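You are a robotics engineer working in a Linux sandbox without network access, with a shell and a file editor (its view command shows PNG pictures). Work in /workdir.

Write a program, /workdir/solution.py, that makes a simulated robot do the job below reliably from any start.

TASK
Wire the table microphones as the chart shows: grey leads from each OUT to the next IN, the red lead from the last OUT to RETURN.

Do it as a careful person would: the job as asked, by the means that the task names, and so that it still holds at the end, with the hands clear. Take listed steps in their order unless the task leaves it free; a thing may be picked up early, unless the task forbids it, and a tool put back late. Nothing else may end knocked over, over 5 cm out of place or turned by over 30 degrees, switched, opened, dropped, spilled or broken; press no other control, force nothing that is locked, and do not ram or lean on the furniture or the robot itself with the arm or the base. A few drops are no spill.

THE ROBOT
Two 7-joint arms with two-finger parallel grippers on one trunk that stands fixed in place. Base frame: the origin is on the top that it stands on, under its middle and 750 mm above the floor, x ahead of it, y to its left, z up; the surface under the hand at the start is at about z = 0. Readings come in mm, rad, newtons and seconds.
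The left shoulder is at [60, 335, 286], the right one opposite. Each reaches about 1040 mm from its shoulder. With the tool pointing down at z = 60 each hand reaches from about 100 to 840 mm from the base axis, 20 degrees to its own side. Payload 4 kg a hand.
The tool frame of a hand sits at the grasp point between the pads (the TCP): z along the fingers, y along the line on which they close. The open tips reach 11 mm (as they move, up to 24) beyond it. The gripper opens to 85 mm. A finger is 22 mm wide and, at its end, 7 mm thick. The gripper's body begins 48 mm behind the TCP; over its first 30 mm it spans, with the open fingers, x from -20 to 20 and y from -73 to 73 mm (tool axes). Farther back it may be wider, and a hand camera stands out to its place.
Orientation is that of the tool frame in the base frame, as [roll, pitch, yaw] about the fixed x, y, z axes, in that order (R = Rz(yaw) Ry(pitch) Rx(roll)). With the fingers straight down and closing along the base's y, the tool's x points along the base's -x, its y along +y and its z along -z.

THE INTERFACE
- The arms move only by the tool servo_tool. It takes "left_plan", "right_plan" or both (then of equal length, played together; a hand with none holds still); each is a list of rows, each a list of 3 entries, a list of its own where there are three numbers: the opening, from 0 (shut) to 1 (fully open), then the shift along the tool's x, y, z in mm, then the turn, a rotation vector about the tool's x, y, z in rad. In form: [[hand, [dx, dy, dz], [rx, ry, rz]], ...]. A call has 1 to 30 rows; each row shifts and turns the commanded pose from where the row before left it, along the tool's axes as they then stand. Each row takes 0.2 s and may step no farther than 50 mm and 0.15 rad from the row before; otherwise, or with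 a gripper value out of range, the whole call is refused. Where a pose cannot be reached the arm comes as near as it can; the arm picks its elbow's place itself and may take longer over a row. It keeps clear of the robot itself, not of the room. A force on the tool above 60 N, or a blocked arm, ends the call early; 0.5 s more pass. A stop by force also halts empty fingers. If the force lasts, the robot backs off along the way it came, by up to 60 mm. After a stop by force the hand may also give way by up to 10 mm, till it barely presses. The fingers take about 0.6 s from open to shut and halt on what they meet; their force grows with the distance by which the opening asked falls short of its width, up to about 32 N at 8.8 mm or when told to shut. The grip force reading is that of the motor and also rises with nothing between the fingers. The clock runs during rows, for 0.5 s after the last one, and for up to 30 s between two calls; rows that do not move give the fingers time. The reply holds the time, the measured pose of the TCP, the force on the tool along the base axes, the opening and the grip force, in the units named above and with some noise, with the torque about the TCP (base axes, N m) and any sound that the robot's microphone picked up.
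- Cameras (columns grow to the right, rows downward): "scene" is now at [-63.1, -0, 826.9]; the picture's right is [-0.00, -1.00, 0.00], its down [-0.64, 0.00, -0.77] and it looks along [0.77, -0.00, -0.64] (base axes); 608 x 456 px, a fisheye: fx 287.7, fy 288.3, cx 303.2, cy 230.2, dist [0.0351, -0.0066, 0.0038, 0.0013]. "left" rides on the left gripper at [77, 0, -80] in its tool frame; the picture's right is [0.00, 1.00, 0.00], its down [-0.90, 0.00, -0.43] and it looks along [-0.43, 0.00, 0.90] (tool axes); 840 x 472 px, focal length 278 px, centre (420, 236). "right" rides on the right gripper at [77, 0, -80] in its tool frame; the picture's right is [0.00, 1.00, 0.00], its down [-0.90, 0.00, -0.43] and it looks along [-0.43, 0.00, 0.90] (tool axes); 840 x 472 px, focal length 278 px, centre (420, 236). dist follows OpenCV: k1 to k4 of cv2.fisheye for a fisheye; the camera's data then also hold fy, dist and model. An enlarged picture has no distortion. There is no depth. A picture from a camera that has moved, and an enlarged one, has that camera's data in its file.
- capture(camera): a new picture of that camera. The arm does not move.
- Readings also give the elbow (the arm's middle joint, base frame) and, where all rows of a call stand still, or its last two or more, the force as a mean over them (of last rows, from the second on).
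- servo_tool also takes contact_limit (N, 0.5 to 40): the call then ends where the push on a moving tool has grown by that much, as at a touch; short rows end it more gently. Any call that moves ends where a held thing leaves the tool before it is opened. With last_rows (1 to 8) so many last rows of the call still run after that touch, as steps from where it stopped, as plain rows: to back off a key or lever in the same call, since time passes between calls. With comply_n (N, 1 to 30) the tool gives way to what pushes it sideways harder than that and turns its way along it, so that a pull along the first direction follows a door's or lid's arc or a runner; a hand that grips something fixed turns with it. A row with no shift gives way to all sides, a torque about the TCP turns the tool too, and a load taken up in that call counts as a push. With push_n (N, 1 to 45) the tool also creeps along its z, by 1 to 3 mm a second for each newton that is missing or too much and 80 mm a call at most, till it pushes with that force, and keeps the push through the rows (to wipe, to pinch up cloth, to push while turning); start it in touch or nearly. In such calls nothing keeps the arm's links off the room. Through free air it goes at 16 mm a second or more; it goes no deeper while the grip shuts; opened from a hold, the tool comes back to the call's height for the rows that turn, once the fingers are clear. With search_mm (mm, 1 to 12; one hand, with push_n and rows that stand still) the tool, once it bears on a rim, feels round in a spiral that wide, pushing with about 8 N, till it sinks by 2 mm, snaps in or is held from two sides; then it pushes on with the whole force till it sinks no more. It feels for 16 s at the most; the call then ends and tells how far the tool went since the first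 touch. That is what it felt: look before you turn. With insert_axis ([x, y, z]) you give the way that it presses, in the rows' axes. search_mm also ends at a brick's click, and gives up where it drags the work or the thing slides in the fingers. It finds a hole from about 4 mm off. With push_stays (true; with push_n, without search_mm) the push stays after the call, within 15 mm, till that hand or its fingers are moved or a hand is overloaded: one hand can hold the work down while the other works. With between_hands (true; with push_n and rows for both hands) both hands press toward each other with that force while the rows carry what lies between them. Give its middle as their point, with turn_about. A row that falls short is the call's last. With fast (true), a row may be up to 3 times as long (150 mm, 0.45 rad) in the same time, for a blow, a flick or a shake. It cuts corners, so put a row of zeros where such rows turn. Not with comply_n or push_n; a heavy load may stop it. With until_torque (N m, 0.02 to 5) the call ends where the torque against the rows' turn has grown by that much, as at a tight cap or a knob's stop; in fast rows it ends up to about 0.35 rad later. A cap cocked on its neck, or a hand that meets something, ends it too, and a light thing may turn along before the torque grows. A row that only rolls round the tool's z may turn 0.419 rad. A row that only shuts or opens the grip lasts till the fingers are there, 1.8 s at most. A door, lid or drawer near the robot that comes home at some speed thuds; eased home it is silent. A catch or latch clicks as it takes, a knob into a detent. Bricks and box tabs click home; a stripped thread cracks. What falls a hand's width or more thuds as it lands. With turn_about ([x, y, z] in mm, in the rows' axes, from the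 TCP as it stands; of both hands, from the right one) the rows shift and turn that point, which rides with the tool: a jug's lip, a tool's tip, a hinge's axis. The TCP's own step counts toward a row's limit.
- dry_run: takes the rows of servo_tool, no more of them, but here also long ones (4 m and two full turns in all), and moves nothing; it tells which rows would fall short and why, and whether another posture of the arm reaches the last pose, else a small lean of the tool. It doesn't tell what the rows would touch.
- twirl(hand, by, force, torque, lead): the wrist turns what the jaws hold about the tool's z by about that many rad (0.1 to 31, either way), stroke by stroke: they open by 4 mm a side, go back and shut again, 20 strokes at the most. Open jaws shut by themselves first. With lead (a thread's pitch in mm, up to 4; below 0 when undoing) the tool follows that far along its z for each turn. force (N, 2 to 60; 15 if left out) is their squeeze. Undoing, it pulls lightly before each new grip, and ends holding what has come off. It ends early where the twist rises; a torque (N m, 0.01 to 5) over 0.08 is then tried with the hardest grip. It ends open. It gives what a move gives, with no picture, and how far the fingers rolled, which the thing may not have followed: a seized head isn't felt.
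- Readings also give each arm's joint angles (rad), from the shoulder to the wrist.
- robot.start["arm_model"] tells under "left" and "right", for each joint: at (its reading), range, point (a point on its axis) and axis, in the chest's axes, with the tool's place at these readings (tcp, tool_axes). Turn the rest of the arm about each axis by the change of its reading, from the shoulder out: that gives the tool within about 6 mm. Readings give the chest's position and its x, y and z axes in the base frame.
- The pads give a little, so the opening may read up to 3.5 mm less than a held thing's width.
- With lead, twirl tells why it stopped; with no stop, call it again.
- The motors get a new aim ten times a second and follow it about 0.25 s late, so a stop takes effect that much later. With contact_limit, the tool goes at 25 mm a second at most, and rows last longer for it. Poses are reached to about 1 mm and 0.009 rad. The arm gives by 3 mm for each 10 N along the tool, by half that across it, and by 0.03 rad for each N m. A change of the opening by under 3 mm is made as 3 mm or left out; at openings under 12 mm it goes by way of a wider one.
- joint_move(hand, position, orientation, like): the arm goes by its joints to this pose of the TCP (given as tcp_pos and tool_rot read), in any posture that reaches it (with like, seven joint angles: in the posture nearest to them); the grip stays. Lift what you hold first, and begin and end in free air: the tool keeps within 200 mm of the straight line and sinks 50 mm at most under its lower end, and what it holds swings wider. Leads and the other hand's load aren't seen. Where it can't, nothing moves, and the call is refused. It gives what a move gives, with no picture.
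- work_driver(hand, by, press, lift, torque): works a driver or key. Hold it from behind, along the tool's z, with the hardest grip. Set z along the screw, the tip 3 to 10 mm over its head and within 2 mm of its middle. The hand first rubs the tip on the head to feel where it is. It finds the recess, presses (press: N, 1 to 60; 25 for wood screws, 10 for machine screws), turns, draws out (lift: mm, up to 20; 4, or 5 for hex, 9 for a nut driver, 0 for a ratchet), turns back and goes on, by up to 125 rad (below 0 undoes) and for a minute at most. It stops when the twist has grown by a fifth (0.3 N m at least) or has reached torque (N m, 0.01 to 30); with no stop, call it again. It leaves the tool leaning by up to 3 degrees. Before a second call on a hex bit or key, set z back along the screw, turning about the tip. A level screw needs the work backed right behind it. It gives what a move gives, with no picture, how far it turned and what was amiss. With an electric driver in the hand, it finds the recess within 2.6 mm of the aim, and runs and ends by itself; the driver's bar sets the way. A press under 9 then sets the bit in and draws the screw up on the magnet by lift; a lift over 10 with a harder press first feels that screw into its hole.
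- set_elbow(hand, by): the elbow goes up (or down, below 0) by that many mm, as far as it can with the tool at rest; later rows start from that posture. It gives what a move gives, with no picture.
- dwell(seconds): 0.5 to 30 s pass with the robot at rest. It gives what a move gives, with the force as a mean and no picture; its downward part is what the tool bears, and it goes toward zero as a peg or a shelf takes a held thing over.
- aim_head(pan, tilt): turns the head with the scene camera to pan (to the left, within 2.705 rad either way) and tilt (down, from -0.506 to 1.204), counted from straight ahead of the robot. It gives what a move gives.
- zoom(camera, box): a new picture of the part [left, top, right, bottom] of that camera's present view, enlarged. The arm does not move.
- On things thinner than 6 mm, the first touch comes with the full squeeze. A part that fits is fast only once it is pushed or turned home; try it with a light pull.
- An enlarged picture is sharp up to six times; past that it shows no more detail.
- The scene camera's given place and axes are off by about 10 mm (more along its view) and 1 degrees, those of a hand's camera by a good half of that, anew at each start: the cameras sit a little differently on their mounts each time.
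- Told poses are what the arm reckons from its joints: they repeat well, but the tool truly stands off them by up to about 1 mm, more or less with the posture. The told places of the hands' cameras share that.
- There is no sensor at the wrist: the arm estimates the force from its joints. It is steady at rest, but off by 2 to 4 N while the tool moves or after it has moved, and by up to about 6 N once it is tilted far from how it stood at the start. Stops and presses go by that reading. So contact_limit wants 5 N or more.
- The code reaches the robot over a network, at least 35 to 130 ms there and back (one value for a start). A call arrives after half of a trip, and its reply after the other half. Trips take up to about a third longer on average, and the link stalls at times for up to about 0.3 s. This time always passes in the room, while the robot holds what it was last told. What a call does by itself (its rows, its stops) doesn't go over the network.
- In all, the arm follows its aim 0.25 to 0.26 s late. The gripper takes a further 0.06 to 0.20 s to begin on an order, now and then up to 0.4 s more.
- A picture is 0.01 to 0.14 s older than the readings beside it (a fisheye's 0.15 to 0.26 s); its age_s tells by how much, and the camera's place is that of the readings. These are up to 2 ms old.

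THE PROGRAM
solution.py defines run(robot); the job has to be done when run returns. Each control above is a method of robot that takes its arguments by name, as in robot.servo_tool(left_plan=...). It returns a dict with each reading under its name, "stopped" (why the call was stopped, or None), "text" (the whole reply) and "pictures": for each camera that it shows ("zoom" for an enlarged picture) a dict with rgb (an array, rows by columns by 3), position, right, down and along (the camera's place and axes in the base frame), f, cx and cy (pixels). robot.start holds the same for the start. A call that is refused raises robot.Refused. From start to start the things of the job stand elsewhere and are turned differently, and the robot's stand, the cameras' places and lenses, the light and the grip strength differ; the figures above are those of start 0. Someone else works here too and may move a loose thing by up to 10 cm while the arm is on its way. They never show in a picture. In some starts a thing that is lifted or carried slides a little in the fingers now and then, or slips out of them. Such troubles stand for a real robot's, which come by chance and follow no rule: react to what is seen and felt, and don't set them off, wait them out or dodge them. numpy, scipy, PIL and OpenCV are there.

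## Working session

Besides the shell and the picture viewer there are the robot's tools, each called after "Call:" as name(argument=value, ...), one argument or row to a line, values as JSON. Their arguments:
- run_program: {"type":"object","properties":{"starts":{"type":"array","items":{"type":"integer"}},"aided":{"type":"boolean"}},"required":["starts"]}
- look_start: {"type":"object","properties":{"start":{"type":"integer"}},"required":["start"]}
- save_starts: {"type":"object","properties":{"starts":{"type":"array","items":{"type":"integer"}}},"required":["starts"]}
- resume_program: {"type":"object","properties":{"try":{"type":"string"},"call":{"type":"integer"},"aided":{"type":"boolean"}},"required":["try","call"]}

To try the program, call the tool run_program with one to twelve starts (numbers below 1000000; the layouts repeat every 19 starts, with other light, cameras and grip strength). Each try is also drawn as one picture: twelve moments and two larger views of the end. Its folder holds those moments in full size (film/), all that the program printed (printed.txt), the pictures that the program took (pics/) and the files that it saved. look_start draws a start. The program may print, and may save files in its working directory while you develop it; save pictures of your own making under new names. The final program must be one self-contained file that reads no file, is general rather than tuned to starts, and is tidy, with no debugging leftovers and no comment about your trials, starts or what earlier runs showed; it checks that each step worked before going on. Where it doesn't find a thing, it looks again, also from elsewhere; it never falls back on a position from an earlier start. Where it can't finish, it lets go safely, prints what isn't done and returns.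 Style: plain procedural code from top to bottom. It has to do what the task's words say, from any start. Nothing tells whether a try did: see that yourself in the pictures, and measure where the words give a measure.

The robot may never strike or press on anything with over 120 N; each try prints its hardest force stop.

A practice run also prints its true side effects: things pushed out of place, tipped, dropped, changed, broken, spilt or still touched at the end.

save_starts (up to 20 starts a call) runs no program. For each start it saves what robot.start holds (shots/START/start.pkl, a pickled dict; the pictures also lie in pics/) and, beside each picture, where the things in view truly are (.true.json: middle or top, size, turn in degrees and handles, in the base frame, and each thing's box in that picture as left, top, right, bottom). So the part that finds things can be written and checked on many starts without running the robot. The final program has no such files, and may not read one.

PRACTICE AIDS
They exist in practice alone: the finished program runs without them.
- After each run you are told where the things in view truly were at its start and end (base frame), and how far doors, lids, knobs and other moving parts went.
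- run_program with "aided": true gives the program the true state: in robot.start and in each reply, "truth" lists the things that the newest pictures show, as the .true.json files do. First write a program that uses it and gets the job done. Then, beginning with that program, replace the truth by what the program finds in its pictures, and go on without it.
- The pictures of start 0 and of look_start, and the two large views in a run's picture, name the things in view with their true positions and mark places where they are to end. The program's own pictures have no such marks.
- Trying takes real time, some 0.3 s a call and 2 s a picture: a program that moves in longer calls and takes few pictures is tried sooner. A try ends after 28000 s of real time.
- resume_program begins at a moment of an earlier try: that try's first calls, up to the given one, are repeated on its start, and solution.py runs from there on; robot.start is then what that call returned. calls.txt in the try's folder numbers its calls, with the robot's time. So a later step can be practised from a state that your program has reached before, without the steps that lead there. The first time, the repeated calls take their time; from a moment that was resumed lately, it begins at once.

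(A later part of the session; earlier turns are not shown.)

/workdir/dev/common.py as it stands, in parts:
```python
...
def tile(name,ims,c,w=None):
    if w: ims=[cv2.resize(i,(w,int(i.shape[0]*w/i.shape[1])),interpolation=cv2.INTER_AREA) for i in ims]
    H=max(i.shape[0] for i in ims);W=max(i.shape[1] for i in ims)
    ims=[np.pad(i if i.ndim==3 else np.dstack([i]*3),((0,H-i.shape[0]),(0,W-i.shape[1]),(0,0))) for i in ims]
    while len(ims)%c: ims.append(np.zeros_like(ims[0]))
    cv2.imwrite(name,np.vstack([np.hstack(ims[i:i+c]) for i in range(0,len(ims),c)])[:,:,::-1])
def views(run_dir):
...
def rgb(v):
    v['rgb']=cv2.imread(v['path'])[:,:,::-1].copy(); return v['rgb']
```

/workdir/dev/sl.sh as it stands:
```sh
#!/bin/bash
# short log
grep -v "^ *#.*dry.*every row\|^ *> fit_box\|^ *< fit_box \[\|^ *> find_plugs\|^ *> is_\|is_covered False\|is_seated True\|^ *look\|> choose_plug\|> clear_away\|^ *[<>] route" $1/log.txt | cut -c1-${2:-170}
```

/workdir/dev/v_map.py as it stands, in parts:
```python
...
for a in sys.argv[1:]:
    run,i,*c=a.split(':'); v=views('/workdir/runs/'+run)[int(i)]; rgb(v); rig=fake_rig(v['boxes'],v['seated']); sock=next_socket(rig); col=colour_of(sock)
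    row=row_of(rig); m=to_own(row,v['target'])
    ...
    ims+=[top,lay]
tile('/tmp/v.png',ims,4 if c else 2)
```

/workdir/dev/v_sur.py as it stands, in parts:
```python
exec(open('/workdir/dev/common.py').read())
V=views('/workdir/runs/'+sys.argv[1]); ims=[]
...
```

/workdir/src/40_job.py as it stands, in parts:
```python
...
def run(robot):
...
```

Call:
run_program(
  starts=[15,16,2,10,13,17],
)

```text
start 15: the program ran to its end; ended at 598 s after 334 calls; force stops 0; side effects: none; picture: runs/023_start15/film.png
truly, at the start (base frame, mm): short grey lead middle [272.0, 95.0, 3.0]; grey plug middle [346.0, 127.0, 7.0], turned -86.0 degrees; grey plug middle [353.0, 37.0, 7.0], turned -88.0 degrees; short grey lead middle [188.0, 3.0, 3.0]; grey plug middle [274.0, 31.0, 7.0], turned -102.0 degrees; grey plug middle [252.0, -60.0, 7.0], turned -104.0 degrees; short grey lead middle [232.0, -207.0, 5.0]; grey plug middle [305.0, -178.0, 7.0], turned -103.0 degrees; grey plug middle [311.0, -255.0, 7.0], turned -94.0 degrees; long red lead middle [234.0, -93.0, 3.0]; red plug middle [346.0, 224.0, 7.0], turned -88.0 degrees; red plug middle [360.0, -406.0, 7.0], turned -91.0 degrees; green table microphone middle [478.0, -146.0, 126.0], turned -96.0 degrees; blue table microphone middle [485.0, -311.0, 126.0], turned -85.0 degrees; yellow table microphone middle [493.0, 32.0, 126.0], turned -91.0 degrees; control unit middle [471.0, 204.0, 39.0], turned -99.0 degrees
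truly, at the end (base frame, mm): short grey lead middle [320.0, 142.0, 20.0]; grey plug middle [389.0, 177.0, 30.0], turned -99.0 degrees; grey plug middle [400.0, 67.0, 30.0], turned -92.0 degrees; short grey lead middle [319.0, -43.0, 16.0]; grey plug middle [398.0, 1.0, 30.0], turned -92.0 degrees; grey plug middle [391.0, -103.0, 30.0], turned -96.0 degrees; short grey lead middle [313.0, -229.0, 21.0]; grey plug middle [385.0, -169.0, 30.0], turned -95.0 degrees; grey plug middle [391.0, -287.0, 30.0], turned -85.0 degrees; long red lead middle [288.0, -66.0, 8.0]; red plug middle [402.0, 256.0, 30.0], turned -99.0 degrees; red plug middle [397.0, -353.0, 30.0], turned -84.0 degrees; blue table microphone middle [488.0, -311.0, 126.0], turned -84.0 degrees; control unit middle [471.0, 204.0, 39.0], turned -99.0 degrees; green table microphone middle [482.0, -144.0, 126.0], turned -95.0 degrees; grooved post middle [430.0, 515.0, 114.0], turned 90.0 degrees
MIC 2 IN - the plug did not snap in
MIC 2 IN - the plug did not snap in
All eight plugs are in.
real 633 cpu 55

start 16: the program ran to its end; ended at 699 s after 1731 calls; force stops 0; side effects: none; picture: runs/023_start16/film.png
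truly, at the start (base frame, mm): short grey lead middle [571.0, 117.0, 3.0]; grey plug middle [633.0, 52.0, 7.0], turned -166.0 degrees; grey plug middle [545.0, 31.0, 7.0], turned -166.0 degrees; short grey lead middle [380.0, 91.0, 4.0]; grey plug middle [460.0, 62.0, 7.0], turned -141.0 degrees; grey plug middle [399.0, 0.0, 7.0], turned -141.0 degrees; short grey lead middle [306.0, 63.0, 4.0]; grey plug middle [337.0, -16.0, 7.0], turned 169.0 degrees; grey plug middle [248.0, -11.0, 7.0], turned 170.0 degrees; long red lead middle [523.0, 205.0, 2.0]; red plug middle [805.0, 18.0, 7.0], turned 168.0 degrees; red plug middle [190.0, 154.0, 7.0], turned 168.0 degrees; wiring chart middle [405.0, -337.0, 133.0], turned -179.0 degrees; yellow table microphone middle [469.0, -132.0, 126.0], turned 172.0 degrees; green table microphone middle [303.0, -138.0, 126.0], turned 180.0 degrees; control unit middle [664.0, -110.0, 39.0], turned -177.0 degrees
truly, at the end (base frame, mm): short grey lead middle [571.0, 37.0, 20.0]; grey plug middle [620.0, -36.0, 30.0], turned -177.0 degrees; grey plug middle [517.0, -43.0, 30.0], turned 171.0 degrees; short grey lead middle [438.0, 50.0, 16.0]; grey plug middle [453.0, -32.0, 30.0], turned 168.0 degrees; grey plug middle [373.0, -26.0, 30.0], turned 165.0 degrees; short grey lead middle [347.0, 111.0, 12.0]; grey plug middle [429.0, 100.0, 11.0], turned -139.0 degrees; grey plug middle [309.0, -10.0, 30.0], turned 165.0 degrees; long red lead middle [523.0, 205.0, 2.0]; red plug middle [805.0, 18.0, 7.0], turned 168.0 degrees; red plug middle [190.0, 154.0, 7.0], turned 168.0 degrees; wiring chart middle [405.0, -337.0, 133.0], turned -179.0 degrees; yellow table microphone middle [469.0, -131.0, 126.0], turned 171.0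 degrees
MIC 1 OUT - the plug did not snap in
MIC 2 OUT - the lead lies where no hand can take it
MIC 2 OUT - the lead lies where no hand can take it
MIC 3 IN - no hand has room at the socket
MIC 3 IN - no hand has room at the socket
MIC 3 IN - the lead lies where no hand can take it
MIC 3 IN - no hand has room at the socket
MIC 3 IN - the fingers met something on the way down
MIC 3 IN - no hand has room at the socket
MIC 3 IN - no hand has room at the socket
MIC 3 IN - no hand has room at the socket
MIC 3 IN - no hand has room at the socket
MIC 3 IN - no hand has room at the socket
Not plugged in: MIC 3 IN, MIC 3 OUT, CONTROL RETURN
real 1133 cpu 111

start 2: the program ran to its end; ended at 521 s after 366 calls; force stops 0; side effects: none; picture: runs/023_start2/film.png
truly, at the start (base frame, mm): short grey lead middle [227.0, 162.0, 3.0]; grey plug middle [278.0, 235.0, 7.0], turned -65.0 degrees; grey plug middle [316.0, 153.0, 7.0], turned -65.0 degrees; short grey lead middle [233.0, 18.0, 3.0]; grey plug middle [314.0, 56.0, 7.0], turned -95.0 degrees; grey plug middle [306.0, -34.0, 7.0], turned -95.0 degrees; short grey lead middle [172.0, -191.0, 3.0]; grey plug middle [254.0, -156.0, 7.0], turned -97.0 degrees; grey plug middle [244.0, -245.0, 7.0], turned -97.0 degrees; long red lead middle [328.0, -108.0, 4.0]; red plug middle [360.0, 210.0, 7.0], turned -85.0 degrees; red plug middle [418.0, -417.0, 7.0], turned -85.0 degrees; green table microphone middle [488.0, -147.0, 126.0], turned -90.0 degrees; blue table microphone middle [488.0, -322.0, 126.0], turned -89.0 degrees; control unit middle [488.0, 225.0, 39.0], turned -80.0 degrees; yellow table microphone middle [477.0, 24.0, 126.0], turned -95.0 degrees
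truly, at the end (base frame, mm): short grey lead middle [327.0, 123.0, 21.0]; grey plug middle [420.0, 173.0, 30.0], turned -80.0 degrees; grey plug middle [387.0, 65.0, 30.0], turned -95.0 degrees; short grey lead middle [312.0, -58.0, 20.0]; grey plug middle [381.0, 0.0, 30.0], turned -95.0 degrees; grey plug middle [395.0, -116.0, 30.0], turned -89.0 degrees; short grey lead middle [319.0, -236.0, 21.0]; grey plug middle [396.0, -181.0, 30.0], turned -90.0 degrees; grey plug middle [394.0, -291.0, 30.0], turned -89.0 degrees; long red lead middle [326.0, -80.0, 12.0]; red plug middle [406.0, 251.0, 30.0], turned -80.0 degrees; red plug middle [395.0, -357.0, 30.0], turned -89.0 degrees; blue table microphone middle [489.0, -322.0, 126.0], turned -89.0 degrees; control unit middle [489.0, 225.0, 39.0], turned -80.0 degrees; grooved post middle [430.0, 515.0, 114.0], turned 90.0 degrees; green table microphone middle [490.0, -147.0, 126.0], turned -89.0 degrees
Last look - the right hand did not get through
Last look - the right hand did not get through
Last look - the right hand did not get through
Last look - the right hand did not get through
Last look - the right hand did not get through
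Last look - the right hand did not get through
Last look - the right hand did not get through
Last look - the right hand did not get through
Last look - the right hand did not get through
Last look - the right hand did not get through
Last look - the right hand did not get through
Last look - the right hand did not get through
All eight plugs are in.
real 561 cpu 51

start 10: the program ran to its end; ended at 655 s after 419 calls; force stops 0; side effects: none; picture: runs/023_start10/film.png
truly, at the start (base frame, mm): short grey lead middle [529.0, 96.0, 5.0]; grey plug middle [593.0, 34.0, 7.0], turned -157.0 degrees; grey plug middle [510.0, -1.0, 7.0], turned -157.0 degrees; short grey lead middle [440.0, 173.0, 3.0]; grey plug middle [474.0, 91.0, 7.0], turned 172.0 degrees; grey plug middle [385.0, 102.0, 7.0], turned 172.0 degrees; short grey lead middle [278.0, 162.0, 4.0]; grey plug middle [295.0, 74.0, 7.0], turned 161.0 degrees; grey plug middle [210.0, 104.0, 7.0], turned 162.0 degrees; long red lead middle [479.0, 99.0, 2.0]; red plug middle [787.0, -39.0, 7.0], turned 177.0 degrees; red plug middle [158.0, -5.0, 7.0], turned 177.0 degrees; yellow table microphone middle [470.0, -141.0, 126.0], turned 172.0 degrees; wiring chart middle [405.0, -334.0, 133.0], turned -179.0 degrees; green table microphone middle [303.0, -138.0, 126.0], turned 180.0 degrees; control unit middle [668.0, -127.0, 39.0], turned 179.0 degrees
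truly, at the end (base frame, mm): short grey lead middle [585.0, 30.0, 22.0]; grey plug middle [630.0, -50.0, 30.0], turned 179.0 degrees; grey plug middle [515.0, -52.0, 30.0], turned 173.0 degrees; short grey lead middle [401.0, 32.0, 20.0]; grey plug middle [449.0, -44.0, 30.0], turned 173.0 degrees; grey plug middle [336.0, -43.0, 30.0], turned -179.0 degrees; short grey lead middle [218.0, 24.0, 18.0]; grey plug middle [269.0, -44.0, 30.0], turned -179.0 degrees; grey plug middle [178.0, -59.0, 30.0], turned 173.0 degrees; long red lead middle [434.0, 78.0, 7.0]; red plug middle [710.0, -52.0, 30.0], turned 179.0 degrees; red plug middle [113.0, -51.0, 30.0], turned 173.0 degrees; wiring chart middle [405.0, -334.0, 133.0], turned -179.0 degrees; yellow table microphone middle [470.0, -141.0, 126.0], turned 173.0 degrees; green table microphone middle [304.0, -138.0, 126.0], turned -179.0 degrees
MIC 2 IN - the plug did not snap in
MIC 2 IN - the plug did not snap in
All eight plugs are in.
real 724 cpu 77

start 13: the program ran to its end; ended at 113 s after 69 calls; force stops 0; side effects: none; picture: runs/023_start13/film.png
truly, at the start (base frame, mm): short grey lead middle [688.0, 66.0, 3.0]; grey plug middle [723.0, -16.0, 7.0], turned 173.0 degrees; grey plug middle [634.0, -5.0, 7.0], turned 173.0 degrees; short grey lead middle [491.0, 91.0, 3.0]; grey plug middle [550.0, 24.0, 7.0], turned -168.0 degrees; grey plug middle [462.0, 6.0, 7.0], turned -168.0 degrees; short grey lead middle [363.0, 121.0, 3.0]; grey plug middle [371.0, 32.0, 7.0], turned 155.0 degrees; grey plug middle [289.0, 69.0, 7.0], turned 156.0 degrees; long red lead middle [506.0, 185.0, 2.0]; red plug middle [820.0, 62.0, 7.0], turned 180.0 degrees; red plug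 middle [190.0, 65.0, 7.0], turned 180.0 degrees; yellow table microphone middle [515.0, -138.0, 126.0], turned 176.0 degrees; green table microphone middle [352.0, -141.0, 126.0], turned -176.0 degrees; wiring chart middle [564.0, -335.0, 133.0], turned -179.0 degrees; blue table microphone middle [176.0, -142.0, 126.0], turned 174.0 degrees
truly, at the end (base frame, mm): short grey lead middle [615.0, 12.0, 11.0]; grey plug middle [654.0, -87.0, 30.0], turned -169.0 degrees; grey plug middle [586.0, -40.0, 7.0], turned -166.0 degrees; short grey lead middle [491.0, 91.0, 3.0]; grey plug middle [550.0, 24.0, 7.0], turned -168.0 degrees; grey plug middle [462.0, 6.0, 7.0], turned -168.0 degrees; short grey lead middle [363.0, 121.0, 3.0]; grey plug middle [371.0, 32.0, 7.0], turned 155.0 degrees; grey plug middle [289.0, 69.0, 7.0], turned 156.0 degrees; long red lead middle [506.0, 185.0, 2.0]; red plug middle [820.0, 62.0, 7.0], turned 180.0 degrees; red plug middle [190.0, 65.0, 7.0], turned 180.0 degrees; wiring chart middle [564.0, -335.0, 133.0], turned -179.0 degrees; green table microphone middle [352.0, -141.0, 126.0], turned -176.0 degrees; yellow table microphone middle [515.0, -138.0, 126.0], turned 176.0 degrees
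MIC 1 IN - the lead lies where no hand can take it
MIC 1 IN - the left hand did not get through
MIC 1 IN - the lead lies where no hand can take it
MIC 1 IN - the lead lies where no hand can take it
MIC 1 IN - the left hand did not get through
MIC 1 IN - the lead lies where no hand can take it
MIC 1 IN - the lead lies where no hand can take it
MIC 1 IN - the left hand did not get through
MIC 1 IN - the lead lies where no hand can take it
MIC 1 IN - the lead lies where no hand can take it
MIC 1 IN - the left hand did not get through
MIC 1 IN - the lead lies where no hand can take it
Not plugged in: MIC 1 IN, MIC 1 OUT, MIC 2 IN, MIC 2 OUT, MIC 3 IN, MIC 3 OUT, CONTROL RETURN
real 120 cpu 32

start 17: the program ran to its end; ended at 484 s after 302 calls; force stops 0; side effects: none; picture: runs/023_start17/film.png
truly, at the start (base frame, mm): short grey lead middle [257.0, 156.0, 3.0]; grey plug middle [340.0, 188.0, 7.0], turned -99.0 degrees; grey plug middle [326.0, 99.0, 7.0], turned -99.0 degrees; short grey lead middle [244.0, -58.0, 3.0]; grey plug middle [297.0, 15.0, 7.0], turned -66.0 degrees; grey plug middle [333.0, -68.0, 7.0], turned -66.0 degrees; short grey lead middle [199.0, -203.0, 3.0]; grey plug middle [264.0, -142.0, 7.0], turned -77.0 degrees; grey plug middle [284.0, -230.0, 7.0], turned -77.0 degrees; long red lead middle [181.0, -66.0, 2.0]; red plug middle [317.0, 243.0, 7.0], turned -93.0 degrees; red plug middle [288.0, -386.0, 7.0], turned -93.0 degrees; control unit middle [455.0, 223.0, 39.0], turned -88.0 degrees; yellow table microphone middle [484.0, 23.0, 126.0], turned -92.0 degrees; blue table microphone middle [474.0, -297.0, 126.0], turned -87.0 degrees; green table microphone middle [488.0, -147.0, 126.0], turned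 -90.0 degrees
truly, at the end (base frame, mm): short grey lead middle [310.0, 118.0, 20.0]; grey plug middle [381.0, 180.0, 30.0], turned -88.0 degrees; grey plug middle [391.0, 59.0, 30.0], turned -92.0 degrees; short grey lead middle [317.0, -64.0, 21.0]; grey plug middle [389.0, -7.0, 30.0], turned -92.0 degrees; grey plug middle [397.0, -119.0, 30.0], turned -88.0 degrees; short grey lead middle [313.0, -227.0, 20.0]; grey plug middle [399.0, -184.0, 30.0], turned -89.0 degrees; grey plug middle [380.0, -271.0, 30.0], turned -86.0 degrees; long red lead middle [230.0, -52.0, 7.0]; red plug middle [377.0, 260.0, 30.0], turned -88.0 degrees; red plug middle [384.0, -337.0, 30.0], turned -86.0 degrees; blue table microphone middle [476.0, -297.0, 126.0], turned -86.0 degrees; control unit middle [455.0, 223.0, 39.0], turned -88.0 degrees; green table microphone middle [493.0, -148.0, 126.0], turned -88.0 degrees; grooved post middle [430.0, 515.0, 114.0], turned 90.0 degrees
MIC 3 OUT - the left hand did not get through
All eight plugs are in.
real 480 cpu 49
```

```bash
cd /workdir; for r in 15 10 16; do echo == $r; dev/sl.sh runs/023_start$r 175 | grep -v dry | grep -B14 "push_home False" | grep "push_n\|hold_down\|< pick_plug\|contact_limit=2\|push_home\|L 1[0-9] \|R 1[0-9] " | grep -v "limit=6" ; done; grep -h "fit_box \[" runs/023_start15/log.txt | sed -n 14,32p | tr -d '\n' | sed 's/ *< fit_box//g'
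```

```text
== 15
  < pick_plug ([264.4 -86.13 -0.99],1.99)
  #123 L 17 [345.3 -98.6 50.4] F [-0 2 -1] w [14.7] el [280 125 580] q7 1.38  
  > push_home left (MIC 2,IN) 0.25 1.99
    #127 L 22 contact_limit=20 [376.6 -102.2 51] F [1 1 -3] w [15.4] el [297 130 570] q7 1.47 stopped in row 22 (left hand): LIMIT 
    #128 L 10 contact_limit=27 [377.8 -103.4 51] F [-19 7 7] w [15.4] el [301 131 567] q7 1.5  
  < push_home False
  < pick_plug ([261.4 -86.02 5.25],5.29)
  #159 L 18 [346.6 -97.7 53.5] F [0 3 -1] w [15.7] el [294 132 574] q7 1.34  
  > push_home left (MIC 2,IN) 0.25 5.29
    #164 L 22 contact_limit=20 [370.8 -99.9 53.2] F [4 0 -4] w [15.4] el [307 137 566] q7 1.42 stopped in row 14 (left hand): LIMIT 
    #165 L 15 contact_limit=27 [374.3 -105.4 53.6] F [-20 3 5] w [14.7] el [313 139 562] q7 1.46  
  < push_home False
== 10
  < pick_plug ([384.8 92.4 4.62],4.89)
  #118 L 16 [334.9 -0.2 53.1] F [-0 0 -1] w [15.1] el [256 196 633] q7 -2.03  
  > push_home left (MIC 2,IN) 0.25 4.89
    #123 L 23 contact_limit=20 [335.7 -33.7 53.8] F [-1 2 -1] w [14.8] el [245 167 627] q7 -2.11 stopped in row 23 (left hand): LIMIT 
    #124 L 9 contact_limit=27 [336.1 -34.3 54.1] F [-3 23 6] w [14.8] el [242 163 626] q7 -2.12  
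  < push_home False
  < pick_plug ([379.3 90.96 4.08],4.69)
  #152 L 16 [335.5 -0.7 52.9] F [-1 0 -1] w [14.8] el [260 199 632] q7 -2.09  
  > push_home left (MIC 2,IN) 0.25 4.69
    #156 L 23 contact_limit=20 [335.9 -33.4 53.5] F [-3 1 1] w [14.8] el [254 176 626] q7 -2.19 stopped in row 23 (left hand): LIMIT 
    #157 L 9 contact_limit=27 [335.8 -33.9 53.8] F [-4 23 8] w [14.8] el [251 172 626] q7 -2.2  
  < push_home False
== 16
    #96 L 10 [450 74.8 87.5] F [-1 -1 2] w [26.1] el [302 333 631] q7 -2.14  
  < pick_plug ([461.4 61.18 -0.87],1.24)
  #101 L 17 [458.2 14.8 50.5] F [-1 -1 1] w [15.1] el [384 355 553] q7 -1.62  
  > push_home left (MIC 1,OUT) 0.55 1.24
    #105 L 23 contact_limit=20 [454.2 -12.5 49.4] F [-1 0 -0] w [14.8] el [393 344 543] q7 -1.88 stopped in row 19 (left hand): LIMIT 
    #106 L 13 contact_limit=27 [454.3 -12.6 49.4] F [-1 1 -0] w [14.8] el [395 347 540] q7 -1.92 stopped in row 13 (left hand): LIMIT 
  < push_home False
 [396.4 -137.1 -0.1] [396.6 -137.1 -0.1] [400.8 -136.7 -0.1] [398 -136.4 -0.1] [398.1 -136.4 -0.1] [399.1 -134.9 -0.11] [399.3 -134.8 -0.11] [404.9 -315.6 0.09] [400.2 -135.5 -0.1] [400.1 -135.5 -0.1] [405 -316.1 0.09] [403.8 -317.2 0.08] [404.3 -317.2 0.08] [405.9 -317.5 0.09] [405.7 -317.5 0.09] [408.1 214.2 -0.16] [408.1 214.1 -0.15]
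```

```bash
cd /workdir && for r in 10 15 16; do grep -n "look.*plug_in\|push_home [TF]" runs/023_start$r/log.txt | awk '{ if ($3=="look"||$2=="look") printf "%s", ($2=="look"?$3:$4); else printf "%s ", substr($NF,1,1)}'; echo; done; cat > dev/v_any.py <<'EOF'
exec(open('/workdir/dev/common.py').read())
ims=[]; cols=int(sys.argv[1]); w=int(sys.argv[2]); crop=sys.argv[3]
for a in sys.argv[4:]:
    run,*sel=a.split(':'); V=views('/workdir/runs/'+run)
    for i in sel:
        im=rgb(V[int(i)]).copy()
        if crop!='-': im=im[:,int(crop):-int(crop)].copy()
        im=np.uint8(255*(im/255.)**0.75)
        cv2.putText(im,run[-2:]+':'+i,(5,25),0,0.9,(255,255,0),2); ims.append(im)
tile('/tmp/v.png',ims,cols,w)
EOF
```

```text
4T 9T 14T 19F 24F 29T 34T 39T 46T 56T 61T 
4T 9T 14T 19F 24F 29T 34T 39T 44T 49T 
4T 9T 14F 19T 24T 32T 44T 
```

```bash
cd /workdir && python dev/v_any.py 4 400 220 023_start10:14:19:24:29 023_start15:14:19:24:29 023_start16:14:19
```

```text
(no output)
```

View /tmp/v.png

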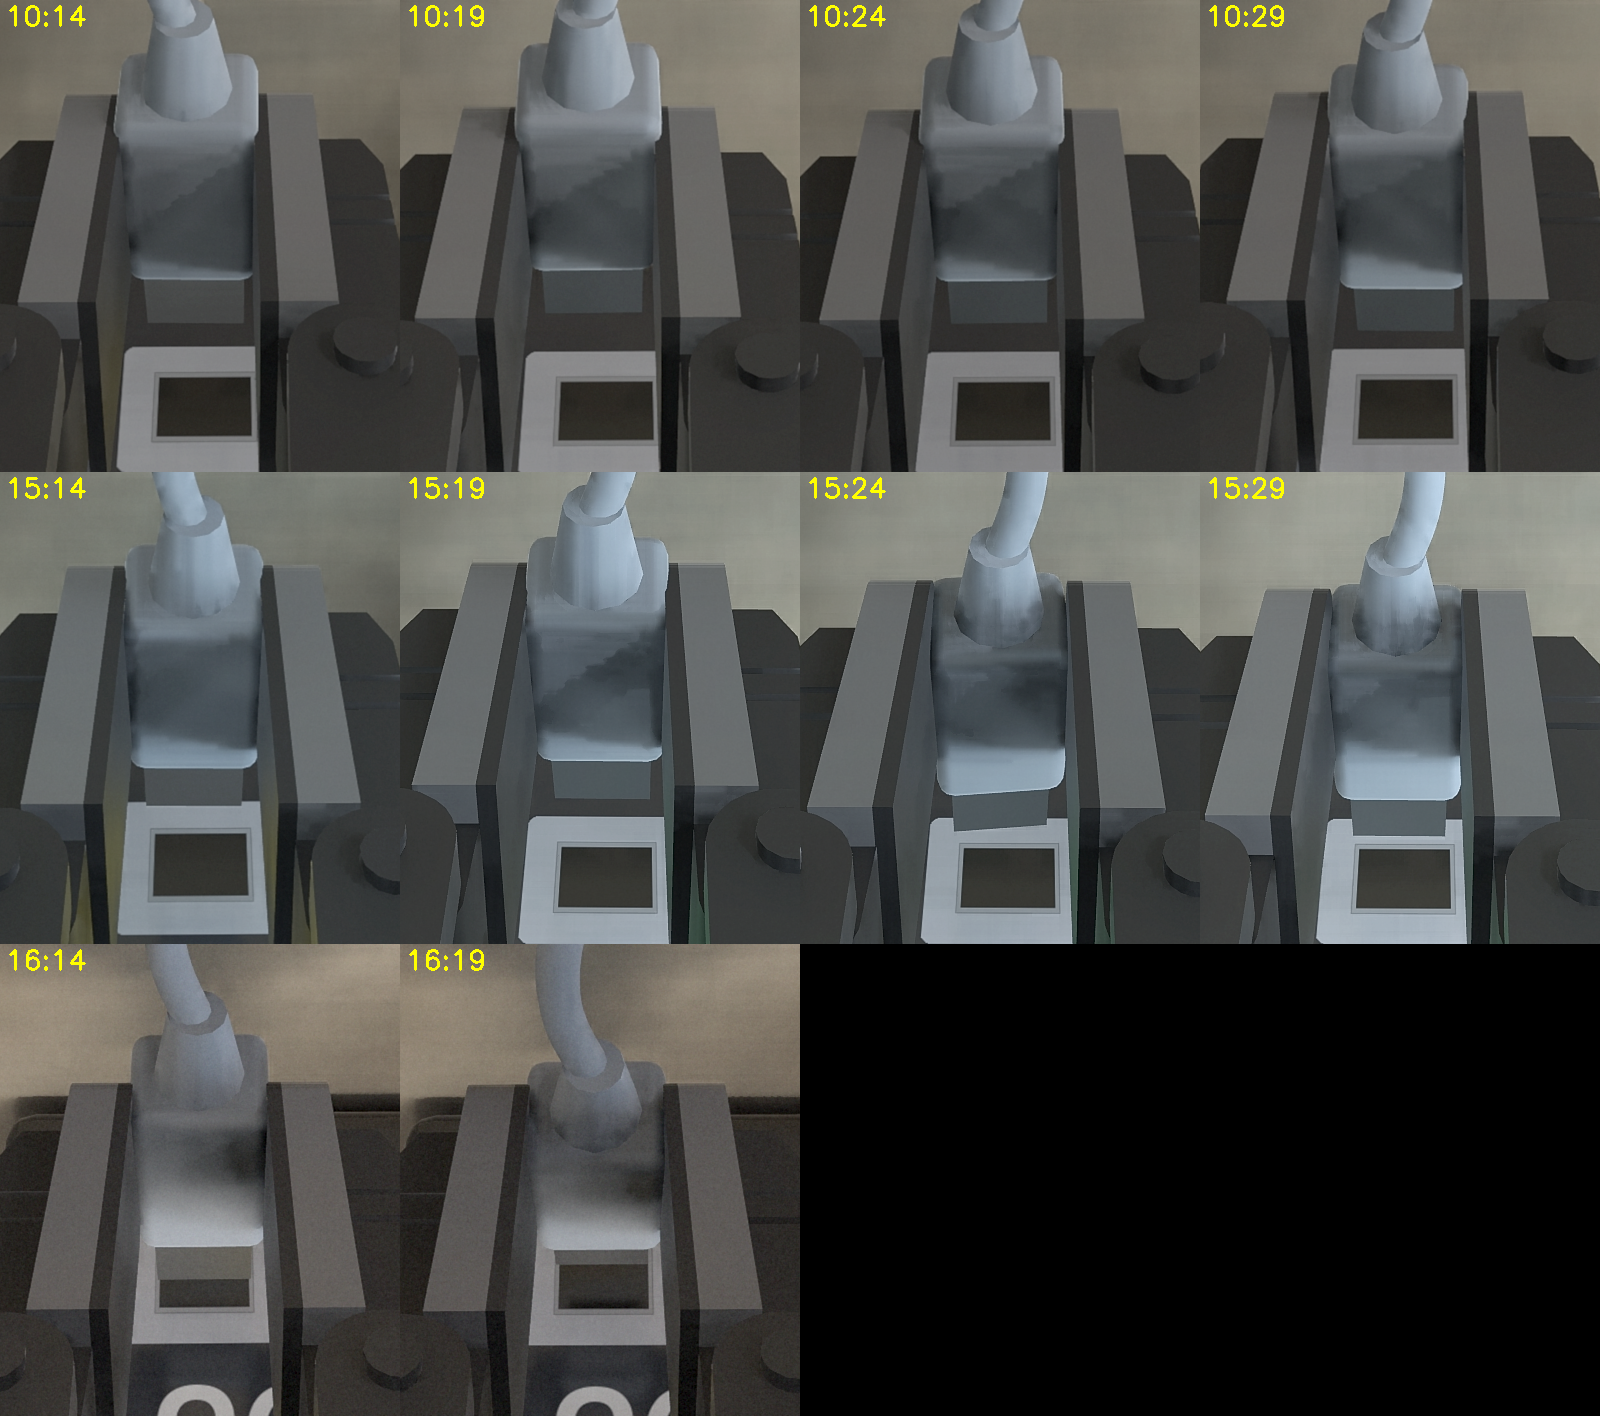

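```bash
cd /workdir && cp solution.py /tmp/sol_keep.py && cat > solution.py <<'EOF'
import numpy as np
def run(robot):
    def show(r): print(np.round(r['left_tcp_pos'],1),np.round(r['left_tool_rot'],3),np.round(r['left_contact_force']),np.round(r['left_ft_torque'],2),r['left_grip_width'],r.get('heard'),r['stopped'])
    show(robot.start)
    robot.zoom(camera='left',box=[340,300,500,390])
    for k in range(5):
        r=robot.servo_tool(left_plan=[[0,[-1.45,0,0.37],[0,0,0]]]*2); show(r)
        if r.get('heard'): break
    robot.zoom(camera='left',box=[340,300,500,390])
EOF
```

```text
(no output)
```

Call:
resume_program(
  try="023_start10",
  call=124,
)

```text
start 10: the program ran to its end; ended at 205 s after 4 calls; force stops 0; side effects: mic is still touched; mic lead b is still touched; picture: runs/024_start10/film.png
truly, at the start (base frame, mm): short grey lead middle [529.0, 96.0, 5.0]; grey plug middle [593.0, 34.0, 7.0], turned -157.0 degrees; grey plug middle [510.0, -1.0, 7.0], turned -157.0 degrees; short grey lead middle [440.0, 173.0, 3.0]; grey plug middle [474.0, 91.0, 7.0], turned 172.0 degrees; grey plug middle [385.0, 102.0, 7.0], turned 172.0 degrees; short grey lead middle [278.0, 162.0, 4.0]; grey plug middle [295.0, 74.0, 7.0], turned 161.0 degrees; grey plug middle [210.0, 104.0, 7.0], turned 162.0 degrees; long red lead middle [479.0, 99.0, 2.0]; red plug middle [787.0, -39.0, 7.0], turned 177.0 degrees; red plug middle [158.0, -5.0, 7.0], turned 177.0 degrees; yellow table microphone middle [470.0, -141.0, 126.0], turned 172.0 degrees; wiring chart middle [405.0, -334.0, 133.0], turned -179.0 degrees; green table microphone middle [303.0, -138.0, 126.0], turned 180.0 degrees; control unit middle [668.0, -127.0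, 39.0], turned 179.0 degrees
truly, at the end (base frame, mm): short grey lead middle [585.0, 30.0, 23.0]; grey plug middle [630.0, -50.0, 30.0], turned 179.0 degrees; grey plug middle [515.0, -52.0, 30.0], turned 173.0 degrees; short grey lead middle [400.0, 33.0, 22.0]; grey plug middle [449.0, -44.0, 30.0], turned 173.0 degrees; grey plug middle [335.0, -42.0, 31.0], turned -180.0 degrees; short grey lead middle [277.0, 162.0, 4.0]; grey plug middle [295.0, 74.0, 7.0], turned 161.0 degrees; grey plug middle [210.0, 104.0, 7.0], turned 162.0 degrees; long red lead middle [479.0, 99.0, 2.0]; red plug middle [787.0, -39.0, 7.0], turned 177.0 degrees; red plug middle [158.0, -5.0, 7.0], turned 177.0 degrees; green table microphone middle [303.0, -138.0, 126.0], turned -179.0 degrees; yellow table microphone middle [470.0, -141.0, 126.0], turned 173.0 degrees; wiring chart middle [405.0, -334.0, 133.0], turned -179.0 degrees; blue table microphone middle [136.0, -136.0, 126.0], turned -176.0 degrees
[336.1 -34.3  54.3] [-3.136  0.223  1.578] [-3. 23.  6.] [ 0.38 -0.22 -0.06] 14.8 None None
[336.1 -34.7  54.3] [-3.136  0.22   1.578] [-3. 26.  7.] [ 0.4  -0.23 -0.08] 14.8 None None
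[335.3 -39.5  53.7] [-3.135  0.222  1.581] [-2. 24.  5.] [ 0.17 -0.1  -0.01] 14.8 snap None
```

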